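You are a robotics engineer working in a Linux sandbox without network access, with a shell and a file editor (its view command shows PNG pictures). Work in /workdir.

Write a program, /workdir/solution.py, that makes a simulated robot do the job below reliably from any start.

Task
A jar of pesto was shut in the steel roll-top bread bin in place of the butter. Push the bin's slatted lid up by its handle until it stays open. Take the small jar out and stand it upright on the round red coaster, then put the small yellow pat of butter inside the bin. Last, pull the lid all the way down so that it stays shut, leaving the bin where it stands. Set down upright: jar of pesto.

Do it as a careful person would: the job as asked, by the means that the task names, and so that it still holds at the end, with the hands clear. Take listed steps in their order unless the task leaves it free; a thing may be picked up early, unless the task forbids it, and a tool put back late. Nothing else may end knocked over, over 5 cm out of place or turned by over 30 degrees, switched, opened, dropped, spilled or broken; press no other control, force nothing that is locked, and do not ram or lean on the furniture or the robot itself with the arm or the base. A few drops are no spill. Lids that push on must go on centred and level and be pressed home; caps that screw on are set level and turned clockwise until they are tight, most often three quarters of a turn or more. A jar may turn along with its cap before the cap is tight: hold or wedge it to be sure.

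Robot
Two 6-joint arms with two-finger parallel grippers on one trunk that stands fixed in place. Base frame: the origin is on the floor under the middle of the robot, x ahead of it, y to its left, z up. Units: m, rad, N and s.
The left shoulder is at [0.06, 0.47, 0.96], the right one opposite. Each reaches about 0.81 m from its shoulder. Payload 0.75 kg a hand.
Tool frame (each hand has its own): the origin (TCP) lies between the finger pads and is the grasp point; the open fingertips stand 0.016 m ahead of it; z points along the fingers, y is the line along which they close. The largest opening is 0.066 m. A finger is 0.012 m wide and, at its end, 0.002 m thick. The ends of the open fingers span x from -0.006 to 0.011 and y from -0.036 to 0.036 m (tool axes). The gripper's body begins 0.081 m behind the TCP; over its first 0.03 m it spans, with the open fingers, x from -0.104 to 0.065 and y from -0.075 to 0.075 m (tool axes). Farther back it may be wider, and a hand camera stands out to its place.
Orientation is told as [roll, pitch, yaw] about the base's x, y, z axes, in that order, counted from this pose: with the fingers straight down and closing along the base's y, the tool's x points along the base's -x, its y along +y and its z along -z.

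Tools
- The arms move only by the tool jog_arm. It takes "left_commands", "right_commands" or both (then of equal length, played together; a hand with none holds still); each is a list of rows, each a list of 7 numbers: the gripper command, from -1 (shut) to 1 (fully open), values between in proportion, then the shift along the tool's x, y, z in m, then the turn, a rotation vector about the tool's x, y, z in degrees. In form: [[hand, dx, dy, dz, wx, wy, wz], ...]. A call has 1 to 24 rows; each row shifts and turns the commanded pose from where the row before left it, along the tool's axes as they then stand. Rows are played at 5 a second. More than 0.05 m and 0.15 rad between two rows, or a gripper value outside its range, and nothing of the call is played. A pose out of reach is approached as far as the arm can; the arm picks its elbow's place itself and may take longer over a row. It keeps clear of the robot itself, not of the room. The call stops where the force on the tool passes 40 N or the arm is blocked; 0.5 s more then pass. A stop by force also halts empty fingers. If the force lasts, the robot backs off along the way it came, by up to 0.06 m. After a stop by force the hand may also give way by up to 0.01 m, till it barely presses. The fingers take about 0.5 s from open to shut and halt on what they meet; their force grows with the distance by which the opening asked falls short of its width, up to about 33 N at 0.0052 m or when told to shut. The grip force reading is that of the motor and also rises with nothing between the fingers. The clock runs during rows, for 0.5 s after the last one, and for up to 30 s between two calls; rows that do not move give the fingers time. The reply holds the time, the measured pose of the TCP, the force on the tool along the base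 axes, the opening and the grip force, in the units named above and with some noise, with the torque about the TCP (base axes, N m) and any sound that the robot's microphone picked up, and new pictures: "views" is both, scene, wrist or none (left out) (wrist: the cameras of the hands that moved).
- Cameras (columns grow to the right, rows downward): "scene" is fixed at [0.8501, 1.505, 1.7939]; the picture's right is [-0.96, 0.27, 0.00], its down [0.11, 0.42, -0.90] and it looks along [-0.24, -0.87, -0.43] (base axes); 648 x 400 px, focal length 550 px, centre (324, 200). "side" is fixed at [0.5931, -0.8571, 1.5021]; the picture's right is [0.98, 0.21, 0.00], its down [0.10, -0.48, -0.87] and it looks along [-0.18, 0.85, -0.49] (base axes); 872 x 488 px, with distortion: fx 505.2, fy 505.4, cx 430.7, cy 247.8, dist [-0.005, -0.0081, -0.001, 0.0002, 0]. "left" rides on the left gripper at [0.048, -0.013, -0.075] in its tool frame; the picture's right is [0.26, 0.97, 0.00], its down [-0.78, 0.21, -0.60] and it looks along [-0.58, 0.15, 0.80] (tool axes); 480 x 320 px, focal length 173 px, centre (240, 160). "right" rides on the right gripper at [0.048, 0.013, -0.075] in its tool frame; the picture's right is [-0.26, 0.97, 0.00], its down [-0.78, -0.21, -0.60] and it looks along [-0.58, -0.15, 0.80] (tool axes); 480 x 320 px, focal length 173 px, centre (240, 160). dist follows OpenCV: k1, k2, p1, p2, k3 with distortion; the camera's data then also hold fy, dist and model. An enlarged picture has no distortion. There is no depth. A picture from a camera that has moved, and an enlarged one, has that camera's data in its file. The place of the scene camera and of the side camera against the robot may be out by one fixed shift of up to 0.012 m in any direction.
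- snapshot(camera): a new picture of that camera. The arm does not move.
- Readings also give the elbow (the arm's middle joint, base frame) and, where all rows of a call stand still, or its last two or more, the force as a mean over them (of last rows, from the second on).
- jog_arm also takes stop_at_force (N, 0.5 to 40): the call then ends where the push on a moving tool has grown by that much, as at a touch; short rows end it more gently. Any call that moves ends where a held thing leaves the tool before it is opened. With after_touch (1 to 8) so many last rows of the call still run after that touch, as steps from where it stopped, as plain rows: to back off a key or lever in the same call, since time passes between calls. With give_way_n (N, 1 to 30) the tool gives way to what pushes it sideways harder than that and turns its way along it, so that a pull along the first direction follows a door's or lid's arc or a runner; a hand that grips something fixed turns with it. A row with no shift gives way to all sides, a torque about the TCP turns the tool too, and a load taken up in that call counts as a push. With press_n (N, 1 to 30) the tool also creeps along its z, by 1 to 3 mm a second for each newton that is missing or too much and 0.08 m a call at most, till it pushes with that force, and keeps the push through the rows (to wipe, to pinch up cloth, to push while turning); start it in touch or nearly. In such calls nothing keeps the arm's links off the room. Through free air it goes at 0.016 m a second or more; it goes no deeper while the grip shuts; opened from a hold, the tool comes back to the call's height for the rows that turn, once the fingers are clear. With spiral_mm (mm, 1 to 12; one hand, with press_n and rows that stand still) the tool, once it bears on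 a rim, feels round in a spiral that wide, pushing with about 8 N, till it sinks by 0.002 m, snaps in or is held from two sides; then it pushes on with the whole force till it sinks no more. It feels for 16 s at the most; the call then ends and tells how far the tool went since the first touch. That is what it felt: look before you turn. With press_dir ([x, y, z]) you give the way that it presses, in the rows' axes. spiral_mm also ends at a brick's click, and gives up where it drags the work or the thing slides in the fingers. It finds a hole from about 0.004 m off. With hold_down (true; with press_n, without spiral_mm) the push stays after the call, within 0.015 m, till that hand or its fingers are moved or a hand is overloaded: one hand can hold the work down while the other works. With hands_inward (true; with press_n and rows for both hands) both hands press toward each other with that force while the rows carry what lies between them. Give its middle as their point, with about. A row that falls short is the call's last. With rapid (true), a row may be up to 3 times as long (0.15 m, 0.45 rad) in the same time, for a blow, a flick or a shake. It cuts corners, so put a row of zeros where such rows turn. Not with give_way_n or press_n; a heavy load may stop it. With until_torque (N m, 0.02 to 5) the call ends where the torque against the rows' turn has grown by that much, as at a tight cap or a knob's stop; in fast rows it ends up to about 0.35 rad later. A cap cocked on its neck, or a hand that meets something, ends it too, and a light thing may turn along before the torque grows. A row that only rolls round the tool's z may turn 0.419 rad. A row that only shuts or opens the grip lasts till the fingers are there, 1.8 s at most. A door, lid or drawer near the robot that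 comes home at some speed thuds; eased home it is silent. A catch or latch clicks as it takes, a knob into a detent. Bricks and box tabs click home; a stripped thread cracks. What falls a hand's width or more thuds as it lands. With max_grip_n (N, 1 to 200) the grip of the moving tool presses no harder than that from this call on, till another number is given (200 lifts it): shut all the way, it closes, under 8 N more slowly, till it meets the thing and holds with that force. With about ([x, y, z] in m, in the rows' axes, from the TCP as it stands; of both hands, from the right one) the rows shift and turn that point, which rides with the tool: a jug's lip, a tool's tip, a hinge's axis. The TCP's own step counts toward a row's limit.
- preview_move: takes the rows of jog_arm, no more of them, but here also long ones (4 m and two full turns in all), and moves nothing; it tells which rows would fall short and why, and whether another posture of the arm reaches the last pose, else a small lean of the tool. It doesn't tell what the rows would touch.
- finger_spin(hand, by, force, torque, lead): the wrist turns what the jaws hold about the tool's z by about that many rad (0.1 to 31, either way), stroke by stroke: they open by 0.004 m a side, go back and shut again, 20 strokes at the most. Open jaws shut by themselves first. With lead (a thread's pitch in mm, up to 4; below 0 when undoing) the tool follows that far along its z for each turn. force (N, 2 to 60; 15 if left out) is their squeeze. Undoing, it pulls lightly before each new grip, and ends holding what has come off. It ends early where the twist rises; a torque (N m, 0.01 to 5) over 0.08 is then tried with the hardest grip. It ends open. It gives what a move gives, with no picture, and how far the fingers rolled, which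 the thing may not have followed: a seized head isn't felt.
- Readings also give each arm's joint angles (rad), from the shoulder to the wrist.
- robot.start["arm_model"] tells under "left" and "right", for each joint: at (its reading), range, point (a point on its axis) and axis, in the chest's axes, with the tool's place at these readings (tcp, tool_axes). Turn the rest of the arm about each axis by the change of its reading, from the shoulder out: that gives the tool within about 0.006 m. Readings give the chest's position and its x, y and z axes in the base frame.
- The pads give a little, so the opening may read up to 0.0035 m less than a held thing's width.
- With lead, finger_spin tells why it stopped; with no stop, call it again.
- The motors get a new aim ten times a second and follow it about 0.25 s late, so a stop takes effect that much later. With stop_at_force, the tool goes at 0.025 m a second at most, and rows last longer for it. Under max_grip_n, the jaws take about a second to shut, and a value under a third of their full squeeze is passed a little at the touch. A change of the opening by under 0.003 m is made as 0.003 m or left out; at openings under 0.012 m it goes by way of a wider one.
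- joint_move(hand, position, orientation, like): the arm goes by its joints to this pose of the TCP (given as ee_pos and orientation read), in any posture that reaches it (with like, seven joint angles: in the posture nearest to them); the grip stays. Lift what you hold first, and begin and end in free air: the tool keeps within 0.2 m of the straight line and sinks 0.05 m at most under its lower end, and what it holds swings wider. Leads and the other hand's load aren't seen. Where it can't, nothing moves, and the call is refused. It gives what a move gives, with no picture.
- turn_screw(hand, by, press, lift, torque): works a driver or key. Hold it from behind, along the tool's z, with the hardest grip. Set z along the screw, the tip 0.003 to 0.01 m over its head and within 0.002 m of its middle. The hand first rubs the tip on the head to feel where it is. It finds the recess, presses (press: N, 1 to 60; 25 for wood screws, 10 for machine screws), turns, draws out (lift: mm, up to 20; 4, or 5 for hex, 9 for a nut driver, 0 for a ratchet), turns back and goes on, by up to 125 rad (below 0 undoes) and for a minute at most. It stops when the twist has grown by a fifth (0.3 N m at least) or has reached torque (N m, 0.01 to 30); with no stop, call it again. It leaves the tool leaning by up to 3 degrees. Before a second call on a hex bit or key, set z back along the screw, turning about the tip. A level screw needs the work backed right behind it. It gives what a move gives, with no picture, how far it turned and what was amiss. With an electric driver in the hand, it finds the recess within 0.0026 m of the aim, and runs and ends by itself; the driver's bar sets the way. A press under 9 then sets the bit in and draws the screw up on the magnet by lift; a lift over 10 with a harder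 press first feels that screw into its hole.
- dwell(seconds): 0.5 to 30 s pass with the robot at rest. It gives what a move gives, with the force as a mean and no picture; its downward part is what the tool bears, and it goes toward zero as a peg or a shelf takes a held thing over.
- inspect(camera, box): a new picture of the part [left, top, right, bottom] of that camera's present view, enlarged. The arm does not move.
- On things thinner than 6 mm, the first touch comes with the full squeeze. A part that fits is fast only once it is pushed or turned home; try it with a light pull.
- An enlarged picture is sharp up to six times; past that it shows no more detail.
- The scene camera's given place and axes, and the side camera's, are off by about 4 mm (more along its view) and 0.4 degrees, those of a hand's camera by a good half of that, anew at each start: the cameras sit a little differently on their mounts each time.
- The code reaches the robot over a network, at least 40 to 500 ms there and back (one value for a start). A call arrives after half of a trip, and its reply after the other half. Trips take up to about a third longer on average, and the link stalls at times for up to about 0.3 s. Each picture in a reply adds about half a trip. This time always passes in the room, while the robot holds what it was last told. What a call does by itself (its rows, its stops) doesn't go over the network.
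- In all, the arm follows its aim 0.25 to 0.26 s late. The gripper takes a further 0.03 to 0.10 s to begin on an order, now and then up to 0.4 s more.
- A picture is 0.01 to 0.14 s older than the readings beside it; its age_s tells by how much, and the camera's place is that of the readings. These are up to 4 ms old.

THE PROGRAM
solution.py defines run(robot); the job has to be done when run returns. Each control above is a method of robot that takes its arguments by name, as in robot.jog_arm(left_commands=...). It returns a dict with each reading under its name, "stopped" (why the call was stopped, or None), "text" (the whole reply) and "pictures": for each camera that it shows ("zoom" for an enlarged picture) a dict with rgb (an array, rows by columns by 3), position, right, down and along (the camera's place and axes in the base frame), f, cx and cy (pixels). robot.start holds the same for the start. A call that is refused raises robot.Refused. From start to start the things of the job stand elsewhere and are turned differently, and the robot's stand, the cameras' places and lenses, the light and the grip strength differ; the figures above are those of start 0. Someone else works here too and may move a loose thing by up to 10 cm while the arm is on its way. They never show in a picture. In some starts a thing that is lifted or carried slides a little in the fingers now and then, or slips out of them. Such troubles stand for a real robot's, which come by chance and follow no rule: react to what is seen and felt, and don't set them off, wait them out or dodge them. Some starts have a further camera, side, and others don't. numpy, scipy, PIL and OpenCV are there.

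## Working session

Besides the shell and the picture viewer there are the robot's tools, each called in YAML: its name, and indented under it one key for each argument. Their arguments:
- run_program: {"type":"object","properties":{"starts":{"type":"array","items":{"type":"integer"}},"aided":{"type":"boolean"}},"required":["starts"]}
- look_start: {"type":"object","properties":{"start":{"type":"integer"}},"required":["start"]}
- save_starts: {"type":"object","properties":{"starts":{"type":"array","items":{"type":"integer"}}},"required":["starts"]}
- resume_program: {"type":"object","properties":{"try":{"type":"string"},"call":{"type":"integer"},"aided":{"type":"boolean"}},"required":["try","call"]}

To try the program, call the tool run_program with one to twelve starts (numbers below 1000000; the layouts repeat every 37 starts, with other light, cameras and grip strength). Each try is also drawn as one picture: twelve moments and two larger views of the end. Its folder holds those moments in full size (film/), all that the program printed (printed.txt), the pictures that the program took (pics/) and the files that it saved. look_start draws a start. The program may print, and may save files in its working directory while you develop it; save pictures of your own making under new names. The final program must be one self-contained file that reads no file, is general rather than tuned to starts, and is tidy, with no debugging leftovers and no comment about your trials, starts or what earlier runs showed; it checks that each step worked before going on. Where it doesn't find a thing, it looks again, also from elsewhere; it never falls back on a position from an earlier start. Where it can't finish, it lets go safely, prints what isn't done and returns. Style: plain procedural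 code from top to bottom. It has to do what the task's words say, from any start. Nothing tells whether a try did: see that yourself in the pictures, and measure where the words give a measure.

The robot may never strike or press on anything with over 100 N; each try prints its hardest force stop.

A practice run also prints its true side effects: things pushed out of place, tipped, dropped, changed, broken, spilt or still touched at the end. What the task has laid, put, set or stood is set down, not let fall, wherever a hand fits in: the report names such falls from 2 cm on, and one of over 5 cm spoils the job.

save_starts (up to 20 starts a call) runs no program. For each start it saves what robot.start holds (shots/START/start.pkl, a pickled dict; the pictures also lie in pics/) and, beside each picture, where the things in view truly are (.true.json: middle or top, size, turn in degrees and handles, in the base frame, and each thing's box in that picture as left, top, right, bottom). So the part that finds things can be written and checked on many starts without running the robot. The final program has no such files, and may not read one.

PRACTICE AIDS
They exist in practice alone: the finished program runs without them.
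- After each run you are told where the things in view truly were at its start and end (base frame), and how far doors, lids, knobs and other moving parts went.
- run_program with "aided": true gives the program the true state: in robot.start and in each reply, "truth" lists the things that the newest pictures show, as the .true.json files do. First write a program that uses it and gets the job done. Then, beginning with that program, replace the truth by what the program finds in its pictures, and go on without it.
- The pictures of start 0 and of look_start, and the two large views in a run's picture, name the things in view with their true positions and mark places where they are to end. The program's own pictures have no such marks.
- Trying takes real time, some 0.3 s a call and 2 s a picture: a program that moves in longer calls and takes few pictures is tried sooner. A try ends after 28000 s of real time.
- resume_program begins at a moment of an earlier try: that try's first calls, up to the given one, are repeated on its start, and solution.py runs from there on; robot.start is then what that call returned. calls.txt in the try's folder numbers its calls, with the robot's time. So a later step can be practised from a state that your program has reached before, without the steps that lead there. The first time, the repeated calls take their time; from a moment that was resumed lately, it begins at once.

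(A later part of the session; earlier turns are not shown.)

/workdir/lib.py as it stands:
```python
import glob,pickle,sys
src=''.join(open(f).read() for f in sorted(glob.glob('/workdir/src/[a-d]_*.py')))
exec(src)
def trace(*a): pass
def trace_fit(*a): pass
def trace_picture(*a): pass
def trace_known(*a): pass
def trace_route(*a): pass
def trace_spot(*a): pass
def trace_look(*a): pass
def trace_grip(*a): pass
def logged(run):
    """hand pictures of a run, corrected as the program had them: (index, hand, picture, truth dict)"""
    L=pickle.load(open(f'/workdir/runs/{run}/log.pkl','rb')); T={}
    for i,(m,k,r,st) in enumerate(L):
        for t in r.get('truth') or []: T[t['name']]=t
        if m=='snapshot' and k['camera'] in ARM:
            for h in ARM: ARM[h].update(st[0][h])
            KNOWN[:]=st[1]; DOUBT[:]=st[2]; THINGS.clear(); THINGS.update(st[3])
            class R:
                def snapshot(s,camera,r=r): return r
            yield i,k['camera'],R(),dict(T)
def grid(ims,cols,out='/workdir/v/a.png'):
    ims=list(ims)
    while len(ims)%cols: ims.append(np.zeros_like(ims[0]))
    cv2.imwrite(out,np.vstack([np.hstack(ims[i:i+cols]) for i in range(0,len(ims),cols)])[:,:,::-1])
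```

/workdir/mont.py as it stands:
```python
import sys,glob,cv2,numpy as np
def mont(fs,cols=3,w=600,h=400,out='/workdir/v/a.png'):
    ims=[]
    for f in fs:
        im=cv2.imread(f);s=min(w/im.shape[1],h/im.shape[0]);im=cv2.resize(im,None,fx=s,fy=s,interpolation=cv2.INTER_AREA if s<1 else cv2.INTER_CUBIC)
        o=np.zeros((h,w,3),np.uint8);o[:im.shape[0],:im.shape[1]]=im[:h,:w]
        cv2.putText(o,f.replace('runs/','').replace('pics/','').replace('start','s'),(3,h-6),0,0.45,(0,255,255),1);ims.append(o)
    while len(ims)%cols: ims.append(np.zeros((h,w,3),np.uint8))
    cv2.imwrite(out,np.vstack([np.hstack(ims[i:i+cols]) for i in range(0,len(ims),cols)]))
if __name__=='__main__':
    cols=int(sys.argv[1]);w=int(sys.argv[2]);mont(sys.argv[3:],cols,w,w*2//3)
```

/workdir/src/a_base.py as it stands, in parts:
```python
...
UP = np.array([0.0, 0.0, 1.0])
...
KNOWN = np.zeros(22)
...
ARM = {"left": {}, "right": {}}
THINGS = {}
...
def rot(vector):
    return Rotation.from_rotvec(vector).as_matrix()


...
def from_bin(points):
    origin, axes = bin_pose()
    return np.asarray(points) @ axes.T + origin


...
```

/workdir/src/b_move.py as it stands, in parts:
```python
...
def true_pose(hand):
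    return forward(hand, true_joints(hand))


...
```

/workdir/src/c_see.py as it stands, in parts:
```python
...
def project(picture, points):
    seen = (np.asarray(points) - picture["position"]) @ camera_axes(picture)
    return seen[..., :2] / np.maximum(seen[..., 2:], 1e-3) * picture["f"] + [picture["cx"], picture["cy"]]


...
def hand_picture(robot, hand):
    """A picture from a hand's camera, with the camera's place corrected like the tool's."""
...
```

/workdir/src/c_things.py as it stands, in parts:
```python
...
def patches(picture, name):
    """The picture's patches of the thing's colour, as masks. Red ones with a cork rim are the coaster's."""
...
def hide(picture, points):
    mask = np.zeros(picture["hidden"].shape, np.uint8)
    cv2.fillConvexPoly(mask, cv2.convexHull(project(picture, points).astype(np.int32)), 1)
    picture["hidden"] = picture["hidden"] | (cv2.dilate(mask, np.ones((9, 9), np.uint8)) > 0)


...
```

```bash
cd /workdir; for s in 1 3 17; do echo == $s; grep "look\|grip\|!\|stopped" runs/012_start$s/trace.txt | sed 's/  */ /g' | cut -c1-170; done
```

```text
== 1
[46] !lid 101.6 0.0049 ([0.609, 0.2], -0.0, 101.3)
[71] look 28 right jar 0.53 d0.44 z-1 [-0.052 -0.07 ] [-5 1] | butter 0.95 d0.40 z-2 [ 0.041 -0.521] [-4 -1] | coaster 0.99 d0.31 z1 [-0.079 -0.273] [-6 -1] |
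[75] look 30 right jar 0.89 d0.26 z4 [-0.058 -0.075] [-11 -4] |
[75] !leg jar left 0.9 [-8. 25.] [-21. 25.] [-0.081 -0.273]
[88] look 33 left jar 0.81 d0.16 z1 [-0.044 -0.07 ] [3 1] |
[92] grip before left jar opening 0.0661 tcp-foot [ 3.7 0.5 41.4]
[95] grip gripped left jar opening 0.0461 tcp-foot [ 4.3 0. 41. ]
[102] look 39 left coaster 0.53 d0.21 z-0 [-0.085 -0.272] [-12 0] |
[109] grip down left jar opening 0.0461 tcp-foot [ 4.9 -2.2 39.8]
[117] look 45 left jar 0.88 d0.25 z-0 [-0.089 -0.27 ] [-3 2] | butter 0.87 d0.54 z-12 [ 0.069 -0.554] [ 24 -34] |
[117] look 46 left jar 0.89 d0.25 z-1 [-0.088 -0.271] [-2 1] | butter 0.85 d0.51 z-3 [ 0.053 -0.531] [ 8 -11] |
[120] look 48 left jar 0.85 d0.25 z-1 [-0.087 -0.272] [-1 0] | butter 0.86 d0.52 z-4 [ 0.056 -0.534] [ 11 -14] |
[123] look 50 left jar 0.86 d0.33 z-0 [-0.091 -0.269] [-5 3] |
[134] look 53 right butter 0.97 d0.40 z-2 [ 0.041 -0.52 ] [-4 0] | coaster 0.84 d0.31 z1 [-0.079 -0.272] [-6 0] |
[138] look 55 right butter 0.89 d0.26 z-6 [ 0.042 -0.515] [-3 5] |
[138] !leg butter right 1.5 [35. 48.] [29. 33.] [-0.096 -0.1 ]
[145] look 58 right butter 0.89 d0.17 z-5 [ 0.045 -0.51 ] [ 0 10] |
[149] grip before right butter opening 0.056 tcp-foot [-2.7 -3.6 17.2]
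[159] !no pick
[163] look 66 right butter 0.91 d0.22 z-2 [-0.004 -0.577] [-6 3] |
[163] !leg butter right 1.5 [28. 48.] [29. 34.] [-0.096 -0.1 ]
[170] look 69 right butter 0.88 d0.17 z-5 [ 0.002 -0.571] [0 9] |
[175] grip before right butter opening 0.056 tcp-foot [-6.5 -2.1 17.1]
[179] grip gripped right butter opening 0.0293 tcp-foot [-5. -1.3 18. ]
[192] grip down right butter opening 0.0293 tcp-foot [-2.4 -2. 20.4]
[201] look 81 right jar 0.52 d0.22 z3 [-0.092 -0.27 ] [-6 2] | butter 0.90 d0.25 z2 [-0.098 -0.103] [-3 1] |
[201] !leg butter left 0.1 [-63. 51.] [-21. 53.] [-0.062 -0.06 ]
[215] look 85 left butter 0.91 d0.16 z2 [-0.094 -0.103] [1 1] |
[220] grip before left butter opening 0.056 tcp-foot [-2. 4.5 19.4]
[224] grip gripped left butter opening 0.0238 tcp-foot [-1.1 2.2 20.4]
[231] grip down left butter opening 0.0238 tcp-foot [-2.4 0.6 19.7]
[238] look 96 left butter 0.84 d0.25 z5 [-0.063 -0.058] [0 1] |
[249] look 99 right jar 0.92 d0.25 z0 [-0.093 -0.272] [-7 -1] |
[249] look 100 right jar 0.93 d0.25 z0 [-0.093 -0.272] [-7 -1] |
[252] look 102 right jar 0.95 d0.24 z0 [-0.093 -0.272] [-7 -1] |
[254] look 104 right butter 0.91 d0.43 z2 [-0.067 -0.062] [-4 -3] |
[257] look 106 right butter 0.85 d0.44 z2 [-0.068 -0.063] [-5 -4] | coaster 0.84 d0.31 z0 [-0.079 -0.272] [-6 -1] |
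[292] !sound heard: thud
[292] !lid -2.0 0.0041 ([0.611, 0.199], 0.6, -0.0)
[311] !end
== 3
[46] !lid 102.2 0.0045 ([0.609, 0.199], -0.0, 101.7)
[71] look 29 right butter 0.83 d0.40 z-1 [ 0.073 -0.456] [ 3 -4] | coaster 0.99 d0.29 z2 [-0.083 -0.327] [-3 -3] |
[74] look 31 right jar 0.62 d0.30 z10 [-0.06 -0.082] [-12 -12] |
[74] !leg jar left 2.7 [-18. 23.] [-41. 23.] [-0.085 -0.325]
[89] look 34 left jar 0.84 d0.15 z2 [-0.048 -0.069] [0 1] | coaster 0.44 d0.30 z0 [-0.081 -0.325] [-1 -1] |
[94] grip before left jar opening 0.066 tcp-foot [ 3.7 -1.1 40.9]
[96] grip gripped left jar opening 0.0465 tcp-foot [ 4.9 -0.7 40.4]
[102] stopped left stopped in row 7 (left hand): the held thing left the tool; the commanded pose is now the measured one
[102] !lost
[111] look 44 left jar 0.57 d0.23 z16 [-0.124 -0.105] [-13 7] | butter 0.86 d0.59 z-1 [ 0.083 -0.466] [ 13 -14] |
[111] !leg jar right 0.3 [28. 32.] [63. 32.] [-0.083 -0.326]
[126] look 48 right jar 0.92 d0.16 z1 [-0.116 -0.111] [-5 1] |
[131] grip before right jar opening 0.066 tcp-foot [ 4.2 1.5 40.4]
[134] grip gripped right jar opening 0.0484 tcp-foot [ 5.2 0.9 39.7]
[142] look 56 right coaster 0.57 d0.22 z1 [-0.085 -0.323] [-5 1] |
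[152] grip down right jar opening 0.0476 tcp-foot [ 2.5 2.9 38.4]
[160] look 63 right jar 0.92 d0.25 z-1 [-0.085 -0.325] [-7 -5] | butter 0.89 d0.37 z-9 [ 0.083 -0.456] [13 -4] | coaster 0.66 d0.26 z0 [-0.084 -0.328] [-4 -4] |
[160] look 64 right jar 0.89 d0.25 z-1 [-0.085 -0.325] [-7 -5] | butter 0.90 d0.37 z-7 [ 0.08 -0.456] [10 -4] | coaster 0.63 d0.26 z0 [-0.084 -0.327] [-4 -3] |
[164] look 66 right butter 0.87 d0.26 z-8 [ 0.074 -0.452] [4 0] |
[164] !leg butter right 1.7 [-16. 50.] [29. 32.] [-0.096 -0.1 ]
[172] look 69 right butter 0.92 d0.16 z-3 [ 0.073 -0.456] [ 3 -4] |
[176] grip before right butter opening 0.0556 tcp-foot [-6. 2.1 18.6]
[180] grip gripped right butter opening 0.0233 tcp-foot [-3.3 1.2 18.7]
[192] grip down right butter opening 0.0234 tcp-foot [-2.7 -3.4 20. ]
[201] look 81 right butter 0.94 d0.25 z1 [-0.097 -0.107] [-1 -3] |
[201] !leg butter left 0.1 [-63. 52.] [-22. 53.] [-0.061 -0.065]
[216] look 86 left butter 0.89 d0.15 z1 [-0.093 -0.103] [3 1] |
[220] grip before left butter opening 0.056 tcp-foot [-1.2 3.1 19.7]
[224] grip gripped left butter opening 0.0295 tcp-foot [-0.8 1.8 19.6]
[230] grip down left butter opening 0.0295 tcp-foot [-2.5 -0.6 20.2]
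[239] look 97 left butter 0.80 d0.24 z9 [-0.068 -0.063] [-3 5] | coaster 0.96 d0.42 z1 [-0.077 -0.327] [ 3 -3] |
[250] look 100 right jar 0.92 d0.25 z-1 [-0.085 -0.325] [-7 -5] | coaster 0.63 d0.26 z0 [-0.084 -0.327] [-4 -3] |
[250] look 101 right jar 0.90 d0.25 z-1 [-0.085 -0.325] [-7 -5] | coaster 0.69 d0.26 z0 [-0.084 -0.327] [-4 -3] |
[285] !lid -1.5 0.0044 ([0.61, 0.198], 0.6, -0.0)
[305] !end
== 17
[43] !lid 101.3 0.0046 ([0.56, 0.198], 0.6, 100.9)
[68] look 28 right jar 0.23 d0.44 z0 [-0.052 -0.068] [-4 2] | butter 0.86 d0.39 z-2 [ 0.068 -0.375] [ 3 -2] | coaster 0.98 d0.32 z2 [-0.035 -0.348] [-3 -3] |
[71] look 30 right jar 0.59 d0.30 z9 [-0.058 -0.08 ] [-10 -10] |
[71] !leg butter right 0.1 [26. 55.] [21. 59.] [-0.032 -0.528]
[77] look 33 right butter 0.90 d0.16 z-2 [ 0.068 -0.376] [ 3 -3] |
[84] grip before right butter opening 0.0559 tcp-foot [-1.9 -0.5 21.2]
[94] !no pick
[94] !leg jar left 1.4 [-12. 38.] [-12. 38.] [-0.087 -0.08 ]
[110] look 45 left coaster 0.11 d0.37 z0 [-0.026 -0.378] [ 6 -32] |
[110] !no pick
[114] look 47 left jar 0.44 d0.27 z6 [-0.074 -0.131] [-2 4] |
[116] look 49 left jar 0.36 d0.32 z18 [-0.084 -0.13 ] [-13 6] | coaster 0.51 d0.49 z0 [-0.028 -0.351] [ 4 -5] |
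[128] look 53 right jar 0.74 d0.25 z8 [-0.083 -0.144] [-12 -8] |
[128] !leg butter right 0.1 [27. 52.] [30. 56.] [-0.032 -0.528]
[135] look 56 right butter 0.90 d0.16 z-2 [ 0.068 -0.375] [ 4 -3] |
[141] grip before right butter opening 0.0559 tcp-foot [-3.5 -0.7 21.1]
[153] !no pick
[153] !leg jar left 1.4 [-69. 39.] [-13. 39.] [-0.087 -0.08 ]
[168] look 68 left jar 0.77 d0.16 z1 [-0.07 -0.135] [1 0] |
[171] grip before left jar opening 0.066 tcp-foot [ 1.2 -1.7 38.6]
[174] grip gripped left jar opening 0.0483 tcp-foot [ 2.3 -3.2 38.8]
[185] grip down left jar opening 0.0481 tcp-foot [ 4.1 -3.7 39.4]
[194] look 80 left jar 0.72 d0.24 z10 [-0.095 -0.075] [-10 7] |
[194] !leg butter right 0.1 [27. 53.] [12. 59.] [-0.032 -0.528]
[205] look 83 right butter 0.92 d0.16 z-2 [ 0.068 -0.376] [ 4 -3] |
[212] grip before right butter opening 0.0561 tcp-foot [-2.8 -0.7 21.1]
[216] grip gripped right butter opening 0.0237 tcp-foot [-3.4 2.8 21.2]
[224] grip down right butter opening 0.0235 tcp-foot [-2.5 -2. 20.6]
[227] !leg jar right 0.4 [31. 28.] [61. 28.] [-0.035 -0.348]
[234] look 98 right jar 0.80 d0.15 z3 [-0.086 -0.086] [-1 -4] |
[238] grip before right jar opening 0.066 tcp-foot [ 5.4 0.3 41.9]
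[240] grip gripped right jar opening 0.0465 tcp-foot [ 6.2 0.5 42.5]
[248] look 105 right coaster 0.99 d0.22 z1 [-0.033 -0.352] [-2 -6] |
[259] grip down right jar opening 0.0465 tcp-foot [ 3.8 4.6 43. ]
[267] look 113 right jar 0.88 d0.25 z0 [-0.035 -0.352] [-5 -4] | butter 0.92 d0.26 z-7 [-0.033 -0.534] [ 5 -7] | coaster 0.68 d0.25 z2 [-0.034 -0.349] [-3 -3] |
[267] look 114 right jar 0.86 d0.25 z0 [-0.035 -0.352] [-5 -4] | butter 0.91 d0.26 z-7 [-0.033 -0.534] [ 4 -7] | coaster 0.65 d0.26 z1 [-0.034 -0.349] [-2 -3] |
[271] look 116 right jar 0.27 d0.33 z0 [-0.032 -0.348] [-2 -1] | butter 0.89 d0.26 z-5 [-0.033 -0.529] [ 4 -1] | coaster 0.93 d0.33 z3 [-0.035 -0.349] [-3 -3] |
[271] !leg butter right 1.3 [11. 54.] [25. 37.] [-0.096 -0.1 ]
[277] look 119 right butter 0.90 d0.16 z-3 [-0.034 -0.531] [ 3 -3] | coaster 0.48 d0.25 z0 [-0.031 -0.347] [ 0 -2] |
[281] grip before right butter opening 0.0559 tcp-foot [-4.2 -1.8 20.6]
[286] grip gripped right butter opening 0.0237 tcp-foot [-1.5 -2.5 20.5]
[298] grip down right butter opening 0.0237 tcp-foot [-2.4 -1.2 19.6]
[305] look 132 right butter 0.94 d0.25 z2 [-0.099 -0.099] [ 0 -1] |
[305] !leg butter left 0.1 [-65. 52.] [-14. 52.] [-0.058 -0.054]
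[319] look 137 left butter 0.88 d0.16 z1 [-0.095 -0.1 ] [ 4 -2] |
[323] grip before left butter opening 0.0559 tcp-foot [-0.6 4. 20.4]
[327] grip gripped left butter opening 0.0292 tcp-foot [ 0.9 0.6 20.8]
[334] grip down left butter opening 0.0292 tcp-foot [-2. 1.6 20.7]
[342] look 148 left butter 0.78 d0.25 z10 [-0.065 -0.049] [-3 2] | coaster 0.48 d0.49 z-0 [-0.022 -0.358] [ 10 -12] |
[352] look 151 right jar 0.89 d0.25 z0 [-0.036 -0.352] [-6 -5] | butter 0.60 d0.46 z-0 [-0.06 -0.035] [ 2 16] | coaster 0.65 d0.26 z1 [-0.034 -0.349] [-2 -3] |
[352] look 152 right jar 0.88 d0.25 z-0 [-0.035 -0.352] [-5 -4] | butter 0.62 d0.46 z-0 [-0.059 -0.034] [ 2 17] | coaster 0.66 d0.26 z1 [-0.034 -0.349] [-2 -3] |
[386] !lid -1.5 0.0046 ([0.562, 0.198], 0.6, -0.0)
[404] !end
```

```bash
cd /workdir && cat > calls.py <<'E'
import pickle,sys,numpy as np
L=pickle.load(open(f'/workdir/runs/{sys.argv[1]}/log.pkl','rb')); a,b=map(float,sys.argv[2:4])
for i,(m,k,r,st) in enumerate(L):
    if a<=r['time_s']<=b:
        h='left' if 'left_commands' in k or k.get('camera')=='left' else 'right'
        rows=k.get(h+'_commands',[])
        tr=[(t['name'][:3],t['centre'],t.get('tilt')) for t in r.get('truth') or [] if t['name'] in sys.argv[4:]]
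        print(i,r['time_s'],m[:4],h[0],len(rows),'g%.2f'%rows[-1][0] if rows else '',k.get('max_grip_n',''),r[h+'_ee_pos'],'F',r[h+'_wrist_force'],'o',r[h+'_opening'],r[h+'_grasp_force'],(r['stopped'] or '')[:50],*tr)
E
python3 calls.py 012_start17 76 92; python3 calls.py 012_start17 205 218;  python3 calls.py 012_start1 144 160; python3 calls.py 012_start3 94 112 "jar of pesto"; for s in 29 32; do echo == $s; grep "look\|grip\|!\|stopped" runs/012_start$s/trace.txt | sed 's/  */ /g' | cut -c1-150 | sed -n '9,50p'; done
```

```text
== 29
[101] grip down left jar opening 0.0486 tcp-foot [ 2.6 -0.2 40.7]
[108] look 47 left jar 0.94 d0.26 z1 [-0.08 -0.294] [-1 2] | butter 0.91 d0.33 z-8 [-0.088 -0.4 ] [ 7 -12] | coaster 0.51 d0.26 z1 [-0.075 -0.297] [1 
[108] look 48 left jar 0.95 d0.26 z1 [-0.08 -0.295] [0 2] | butter 0.94 d0.32 z-4 [-0.09 -0.395] [ 5 -7] | coaster 0.62 d0.26 z2 [-0.075 -0.297] [1 1]
[119] look 51 right butter 0.91 d0.27 z-6 [-0.09 -0.383] [5 5] | coaster 0.92 d0.32 z1 [-0.078 -0.298] [-2 -1] |
[119] !leg butter right 2.2 [76. 45.] [34. 30.] [-0.096 -0.1 ]
[126] look 54 right jar 0.89 d0.25 z3 [-0.085 -0.291] [-5 5] | butter 0.93 d0.17 z2 [-0.097 -0.378] [-2 10] |
[133] grip before right butter opening 0.056 tcp-foot [ 1.6 -7. 21.6]
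[144] !no pick
[149] look 66 right jar 0.45 d0.30 z1 [-0.084 -0.299] [-4 -3] | butter 0.89 d0.26 z-5 [-0.094 -0.383] [5 5] |
[149] !leg butter right 2.2 [76. 44.] [33. 29.] [-0.096 -0.1 ]
[157] look 69 right jar 0.89 d0.25 z3 [-0.085 -0.288] [-5 9] | butter 0.96 d0.17 z2 [-0.101 -0.377] [-2 11] |
[163] grip before right butter opening 0.056 tcp-foot [ 1.4 -6.1 21.5]
[174] !no pick
[178] look 80 right jar 0.47 d0.31 z0 [-0.084 -0.298] [-4 -2] | butter 0.92 d0.26 z-5 [-0.095 -0.383] [4 5] |
[178] !leg butter right 2.1 [78. 46.] [33. 29.] [-0.096 -0.1 ]
[185] look 83 right jar 0.91 d0.24 z3 [-0.086 -0.294] [-6 2] | butter 0.94 d0.17 z1 [-0.1 -0.378] [-1 10] |
[191] grip before right butter opening 0.0553 tcp-foot [ 2.1 -7. 22. ]
[204] !no pick
[207] look 95 right jar 0.43 d0.31 z0 [-0.083 -0.298] [-3 -2] | butter 0.92 d0.27 z-6 [-0.095 -0.382] [5 5] | coaster 0.91 d0.31 z1 [-0.079 -0.298] [-
[207] !leg butter right 2.2 [81. 44.] [32. 29.] [-0.096 -0.1 ]
[215] look 98 right jar 0.89 d0.24 z4 [-0.087 -0.294] [-7 3] | butter 0.95 d0.17 z1 [-0.102 -0.376] [-2 11] |
[222] grip before right butter opening 0.0563 tcp-foot [ 1.9 -7.6 21.8]
[229] grip gripped right butter opening 0.0329 tcp-foot [-2.8 -0.7 21.6]
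[240] grip down right butter opening 0.0234 tcp-foot [-5.2 -1.9 26.1]
[248] look 115 right butter 0.92 d0.26 z1 [-0.107 -0.104] [-2 1] |
[248] !leg butter left 0.1 [-58. 52.] [-15. 52.] [-0.054 -0.069]
[262] look 119 left butter 0.93 d0.17 z-0 [-0.102 -0.107] [ 3 -2] |
[265] grip before left butter opening 0.0556 tcp-foot [-1.7 7. 17.2]
[269] grip gripped left butter opening 0.0294 tcp-foot [-0.9 4.1 18.1]
[276] grip down left butter opening 0.0294 tcp-foot [-2.8 1.8 17.7]
[283] look 130 left butter 0.90 d0.26 z5 [-0.06 -0.066] [-2 3] | coaster 0.91 d0.40 z-0 [-0.075 -0.299] [ 1 -1] |
[293] look 133 right jar 0.90 d0.26 z1 [-0.083 -0.298] [-3 0] | coaster 0.60 d0.27 z1 [-0.078 -0.298] [-2 0] |
[293] look 134 right jar 0.90 d0.26 z1 [-0.084 -0.298] [-4 -1] | coaster 0.57 d0.27 z2 [-0.078 -0.298] [-2 0] |
[325] stopped left stopped in row 12 (left hand): the held thing left the tool; the commanded pose is now the measured one
[327] !lid -1.7 0.0049 ([0.558, 0.248], 0.6, -0.0)
[344] !end
== 32
[117] grip down left jar opening 0.0461 tcp-foot [ 4.7 0.6 41.7]
[126] look 49 left jar 0.94 d0.26 z-2 [-0.072 -0.252] [ 3 -1] |
[126] look 50 left jar 0.90 d0.26 z-1 [-0.074 -0.25 ] [2 1] |
[129] look 52 left jar 0.91 d0.26 z-1 [-0.074 -0.25 ] [1 1] |
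[132] look 54 left
[143] look 57 right jar 0.85 d0.32 z2 [-0.083 -0.254] [-8 -2] | butter 0.85 d0.36 z-2 [ 0.007 -0.544] [ 1 -2] |
[145] look 59 right jar 0.92 d0.38 z1 [-0.084 -0.256] [-9 -5] | butter 0.91 d0.35 z-2 [ 0.005 -0.542] [-1 1] |
[148] look 61 right butter 0.88 d0.36 z-3 [ 0.003 -0.539] [-2 3] |
[153] look 63 right jar 0.37 d0.23 z2 [-0.078 -0.252] [-3 0] |
[155] look 65 right
[158] look 67 right jar 0.89 d0.30 z-0 [-0.083 -0.253] [-7 -2] | butter 0.79 d0.43 z-2 [ 0.006 -0.548] [ 1 -6] |
[161] look 69 right jar 0.83 d0.33 z0 [-0.085 -0.256] [-9 -5] | butter 0.84 d0.38 z-2 [ 0.002 -0.545] [-4 -3] |
[164] look 71 right butter 0.81 d0.36 z-13 [ 0.011 -0.544] [ 6 -2] |
[168] look 73 right jar 0.86 d0.27 z-0 [-0.076 -0.253] [ 0 -2] | coaster 0.54 d0.28 z3 [-0.067 -0.25 ] [-5 -2] |
[173] look 75 right butter 0.93 d0.26 z-2 [ 0.007 -0.538] [2 4] | coaster 0.44 d0.40 z0 [-0.066 -0.246] [-4 3] |
[173] !leg butter right 2.3 [54. 46.] [33. 28.] [-0.096 -0.1 ]
[181] look 78 right butter 0.95 d0.16 z1 [ 0.009 -0.533] [4 9] | coaster 0.48 d0.43 z-0 [-0.065 -0.218] [-3 30] |
[190] grip before right butter opening 0.0561 tcp-foot [-0.6 -6.1 22.4]
[197] grip gripped right butter opening 0.037 tcp-foot [-2.8 -1.4 22.3]
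[211] grip down right butter opening 0.0296 tcp-foot [-4.3 -1.7 21.4]
[222] look 94 right jar 0.88 d0.21 z3 [-0.08 -0.25] [-4 1] | butter 0.92 d0.25 z4 [-0.103 -0.1 ] [-2 2] |
[222] !leg butter left 0.1 [-58. 55.] [-15. 53.] [-0.059 -0.065]
[236] look 98 left jar 0.33 d0.34 z-1 [-0.059 -0.297] [ 17 -46] | butter 0.94 d0.17 z-0 [-0.097 -0.103] [ 5 -1] |
[241] grip before left butter opening 0.056 tcp-foot [-1.6 4.6 18.6]
[246] grip gripped left butter opening 0.0234 tcp-foot [-0.8 2.7 18.8]
[253] grip down left butter opening 0.0234 tcp-foot [-1.6 -0.1 18.6]
[263] look 109 left butter 0.88 d0.26 z6 [-0.063 -0.063] [-2 3] |
[274] look 112 right jar 0.91 d0.25 z4 [-0.083 -0.254] [-8 -3] |
[274] look 113 right jar 0.89 d0.24 z4 [-0.084 -0.254] [-8 -3] |
[276] look 115 right jar 0.90 d0.24 z4 [-0.082 -0.254] [-7 -2] |
[278] look 117 right butter 0.93 d0.42 z0 [-0.065 -0.063] [-4 2] |
[281] look 119 right jar 0.88 d0.31 z4 [-0.085 -0.255] [-9 -4] | butter 0.84 d0.45 z2 [-0.065 -0.065] [-4 1] |
[284] look 121 right jar 0.88 d0.38 z2 [-0.086 -0.259] [-11 -8] | butter 0.64 d0.54 z1 [-0.065 -0.059] [-4 7] |
[287] look 123 right
[292] look 125 right jar 0.43 d0.24 z2 [-0.078 -0.252] [-3 0] | butter 0.87 d0.30 z9 [-0.068 -0.071] [-7 -6] |
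[294] look 127 right butter 0.83 d0.23 z9 [-0.067 -0.07 ] [-7 -4] |
[299] look 129 right jar 0.89 d0.30 z-0 [-0.083 -0.254] [-7 -2] | butter 0.87 d0.39 z0 [-0.067 -0.07 ] [-6 -4] |
[302] look 131 right jar 0.73 d0.33 z1 [-0.086 -0.257] [-11 -6] | butter 0.05 d0.58 z0 [ 0.195 -0.143] [255 -78] |
[304] look 133 right
[309] look 135 right jar 0.87 d0.27 z0 [-0.075 -0.253] [ 0 -2] | butter 0.78 d0.28 z13 [-0.076 -0.076] [-15 -11] | coaster 0.54 d0.27 z3 [-0.067 -0.25
[309] !leg butter left 527.8 [-10. 51.] [-52. 34.] [-0.035 -0.43 ]
[325] look 140 left butter 0.68 d0.16 z5 [-0.067 -0.064] [-6 2] | coaster 0.37 d0.24 z-0 [-0.113 -0.251] [-51 -3] |Traceback (most recent call last):
  File "/workdir/calls.py", line 4, in <module>
    if a<=r['time_s']<=b:
          ~^^^^^^^^^^
KeyError: 'time_s'
Traceback (most recent call last):
  File "/workdir/calls.py", line 4, in <module>
    if a<=r['time_s']<=b:
          ~^^^^^^^^^^
KeyError: 'time_s'
Traceback (most recent call last):
  File "/workdir/calls.py", line 4, in <module>
    if a<=r['time_s']<=b:
          ~^^^^^^^^^^
KeyError: 'time_s'
Traceback (most recent call last):
  File "/workdir/calls.py", line 4, in <module>
    if a<=r['time_s']<=b:
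          ~^^^^^^^^^^
KeyError: 'time_s'
```

```bash
cd /workdir && sed -i "s/if a<=r\['time_s'\]<=b:/if 'time_s' in r and a<=r['time_s']<=b and k:/" calls.py; python3 calls.py 012_start17 76 92; python3 calls.py 012_start17 212 218;  python3 calls.py 012_start1 144 160; python3 calls.py 012_start3 94 112 "jar of pesto"; python3 calls.py 012_start29 126 142;  python3 mont.py 3 640 runs/012_start32/dbg_{049,057,063,073,112}_look.jpg runs/012_start1/dbg_{039,045,099}_look.jpg runs/012_start3/dbg_044_look.jpg
```

```text
31 77.3 jog_ r 13 g0.70  [0.6002, -0.1939, 0.9802] F [-13.1, -6.6, -1.3] o 0.0559 0.2 
33 79.0 jog_ r 3 g0.70  [0.6065, -0.1864, 0.9657] F [-18.8, -10.3, -2.3] o 0.0559 0.2 
34 81.0 jog_ r 7 g0.70  [0.6298, -0.1759, 0.9319] F [-20.5, -8.9, 1.8] o 0.0559 0.1 
35 82.0 jog_ r 2 g0.70  [0.631, -0.1756, 0.9316] F [-21.7, -11.8, 0.3] o 0.0559 0.1 
36 83.0 jog_ r 2 g0.70  [0.6324, -0.175, 0.9315] F [-4.6, -2.1, 9.2] o 0.0559 0.1 
37 84.0 jog_ r 2 g0.70  [0.6324, -0.175, 0.9315] F [5.6, 2.7, 12.5] o 0.0559 0.1 
38 90.8 jog_ r 7 g-1.00 4 [0.6324, -0.1755, 0.9316] F [1.4, -0.8, 9.3] o 0.0513 3.0 
39 92.0 jog_ r 3 g0.70 200 [0.6324, -0.1755, 0.9316] F [1.0, 0.5, 8.1] o 0.0559 0.1 
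88 216.3 jog_ r 7 g-1.00 4 [0.6315, -0.1722, 0.9316] F [-8.5, -2.2, 6.6] o 0.0237 3.6 
89 217.7 jog_ r 4 g-1.00  [0.6305, -0.1767, 0.9387] F [-0.8, -0.1, -8.1] o 0.0235 3.5 
56 145.0 jog_ r 6 g0.70  [0.6194, -0.3531, 0.977] F [-15.8, -0.2, 0.1] o 0.056 0.0 
58 147.2 jog_ r 4 g0.70  [0.6309, -0.3406, 0.9638] F [-15.8, -3.7, -1.0] o 0.056 0.1 
59 149.4 jog_ r 7 g0.70  [0.6582, -0.3256, 0.9301] F [-16.4, -3.2, 1.4] o 0.056 0.0 
60 155.0 jog_ r 7 g-1.00 4 [0.66, -0.3249, 0.9306] F [-7.3, -2.0, 0.9] o 0.0 18.8 
61 156.8 jog_ r 3 g0.70 200 [0.6597, -0.3243, 0.9303] F [-8.6, -0.5, 0.5] o 0.056 0.0 
62 159.2 jog_ r 8 g0.70  [0.628, -0.3455, 0.9812] F [17.9, 2.0, -2.3] o 0.056 0.0 
36 96.5 jog_ l 7 g-1.00 20 [0.5647, 0.1222, 0.9566] F [-9.5, 8.6, 2.8] o 0.0465 19.2  ('jar', [0.562, 0.129, 0.951], 0)
37 98.0 jog_ l 4 g-1.00  [0.5629, 0.1217, 0.9747] F [-0.5, -1.7, -8.3] o 0.0464 19.5  ('jar', [0.56, 0.129, 0.969], 1)
38 102.3 jog_ l 22 g-1.00  [0.4736, 0.0503, 1.0105] F [-1.5, 0.6, 2.0] o 0.0 1.4 stopped in row 7 (left hand): the held thing left  ('jar', [0.498, 0.087, 0.951], 0)
39 104.0 jog_ l 3 g1.00 200 [0.4735, 0.0503, 1.0104] F [-1.0, 2.2, -0.8] o 0.066 0.1  ('jar', [0.498, 0.087, 0.951], 0)
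40 106.3 jog_ l 8 g1.00  [0.4233, 0.0711, 1.0512] F [10.0, -14.2, -2.1] o 0.066 0.1  ('jar', [0.498, 0.087, 0.951], 0)
41 107.6 jog_ l 3 g1.00  [0.4222, 0.0711, 1.041] F [3.0, -1.9, 3.9] o 0.066 0.1  ('jar', [0.498, 0.087, 0.951], 0)
42 110.8 jog_ l 12 g1.00  [0.4041, 0.1254, 1.0485] F [-11.1, 10.6, -7.8] o 0.066 0.1  ('jar', [0.498, 0.087, 0.951], 0)
54 127.4 jog_ r 4 g0.70  [0.4611, -0.1745, 0.9574] F [1.9, -0.7, 5.7] o 0.056 0.1 
55 128.4 jog_ r 2 g0.70  [0.4589, -0.1736, 0.9552] F [2.3, 0.0, 5.2] o 0.056 0.0 
56 130.3 jog_ r 7 g0.70  [0.4671, -0.148, 0.9284] F [-11.5, -12.3, 8.2] o 0.056 0.7 
57 131.3 jog_ r 2 g0.70  [0.4685, -0.1455, 0.9283] F [-13.6, -14.3, 10.6] o 0.0563 1.1 
58 132.3 jog_ r 2 g0.70  [0.469, -0.1447, 0.9282] F [0.4, -11.3, 18.1] o 0.0563 0.3 
59 133.2 jog_ r 2 g0.70  [0.4689, -0.1447, 0.9281] F [-6.6, -13.8, 15.5] o 0.056 0.0 
60 140.0 jog_ r 7 g-1.00 4 [0.4639, -0.1405, 0.9278] F [-3.8, -12.3, 19.4] o 0.0381 2.9 
```

View /workdir/v/a.png

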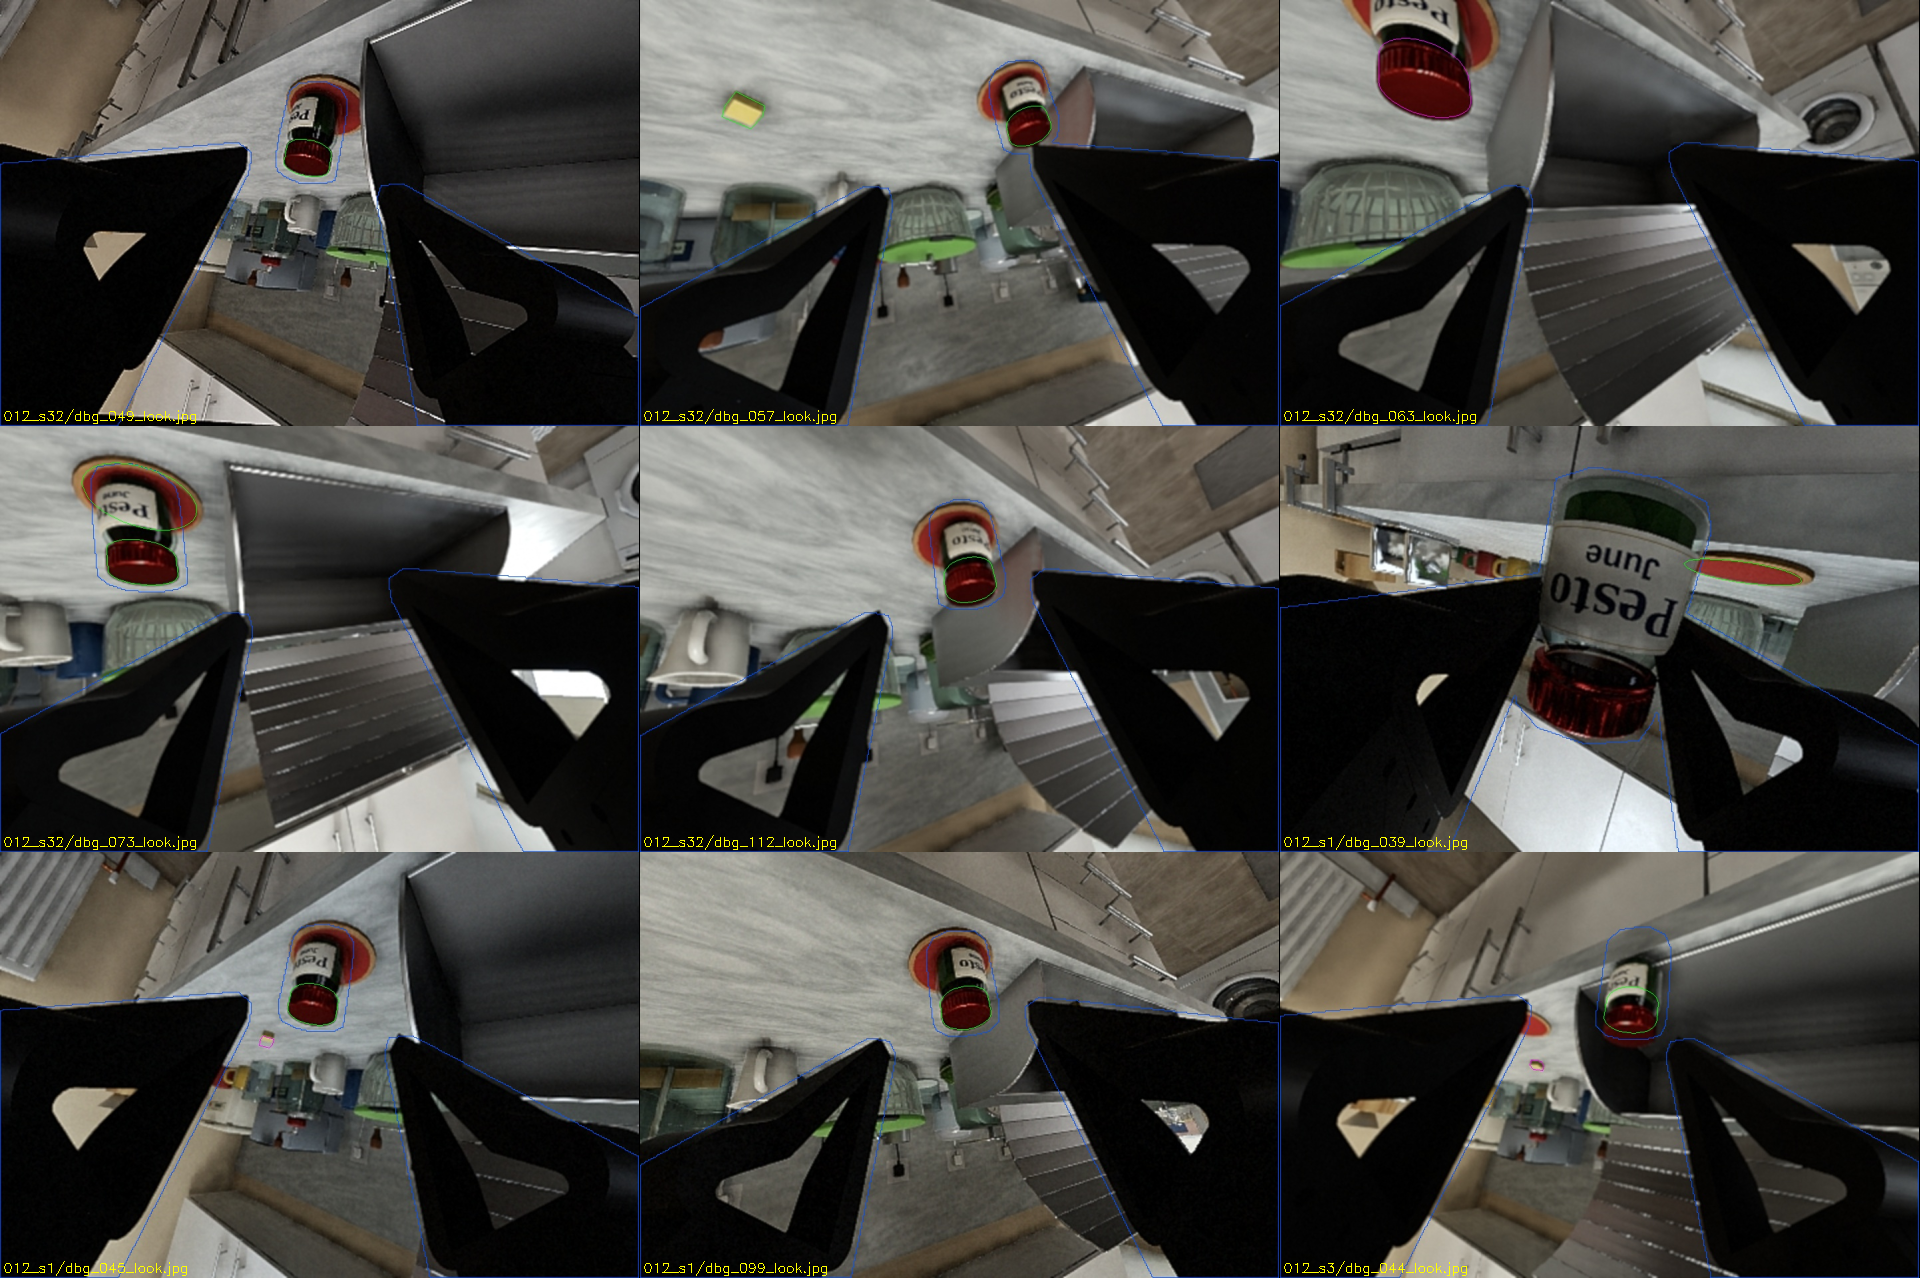

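```bash
cd /workdir && cat > c17.py <<'E'
# cache of corrected look pictures with truth in the program's frame
from lib import *
import copy
NAMES={'jar':'jar of pesto','coaster':'cork coaster','butter':'butter pat'}
out=[]
for run in sys.argv[1:]:
    for i,hand,R,T in logged(run):
        if not glob.glob(f'runs/{run}/dbg_{i+1:03d}_look.jpg'): continue
        p=hand_picture(R,hand); L=T['bread bin lid']; yaw=np.arctan2(-L['axis'][0],L['axis'][1]); tr={}
        if len(ARM[hand]['load']):
            pt,A=true_pose(hand); hide(p,ARM[hand]['load']@A.T+pt)
        now={t['name'] for t in R.snapshot(0)['truth']}
        for n,N in NAMES.items():
            if N in T:
                loc=(np.array(T[N]['centre'])-L['pivot'])@rot(UP*yaw); tr[n]=from_bin([loc[0],loc[1],0]); tr[n][2]=T[N]['foot_top_z'][0]
        out.append(dict(run=run,i=i+1,hand=hand,p=p,tr=tr,known=KNOWN.copy(),things=copy.deepcopy(THINGS),loaded=len(ARM[hand]['load'])>0))
pickle.dump(out,open('looks.pkl','wb')); print(len(out))
E
python3 c17.py $(cd runs; ls -d 011* 012*)
cat > c18.py <<'E'
from lib import *
D=pickle.load(open('looks.pkl','rb')); ims=[]
for d in D:
    if (d['run'],d['i']) not in [('012_start32',49),('012_start32',57),('012_start32',112),('012_start1',45),('012_start1',99),('012_start3',44),('012_start17',47),('012_start17',49),('012_start3',31),('012_start17',30),('012_start17',80),('012_start32',73)]: continue
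    KNOWN[:]=d['known']; THINGS.clear(); THINGS.update(d['things']); p=dict(d['p'])
    u=project(p,d['tr']['jar']+.035*UP); c0,r0=u.astype(int); h=48; k=4
    im=cv2.resize((255*(np.pad(p['rgb'],((h,h),(h,h),(0,0)))[r0:r0+2*h,c0:c0+2*h]/255.)**.7).astype(np.uint8),None,fx=k,fy=k,interpolation=cv2.INTER_NEAREST)
    for n,c in(('jar',(0,255,0)),('coaster',(0,200,255))):
        for m in patches(p,n):
            cs,_=cv2.findContours(cv2.resize(np.pad(m,h)[r0:r0+2*h,c0:c0+2*h].astype(np.uint8),None,fx=k,fy=k,interpolation=cv2.INTER_NEAREST),cv2.RETR_LIST,cv2.CHAIN_APPROX_NONE)
            cv2.drawContours(im,cs,-1,c,1)
    cv2.putText(im,f"{d['run']} {d['i']}",(2,12),0,.45,(255,255,0)); ims.append(im)
grid(ims,4)
E
python3 c18.py
```

```text
162
```

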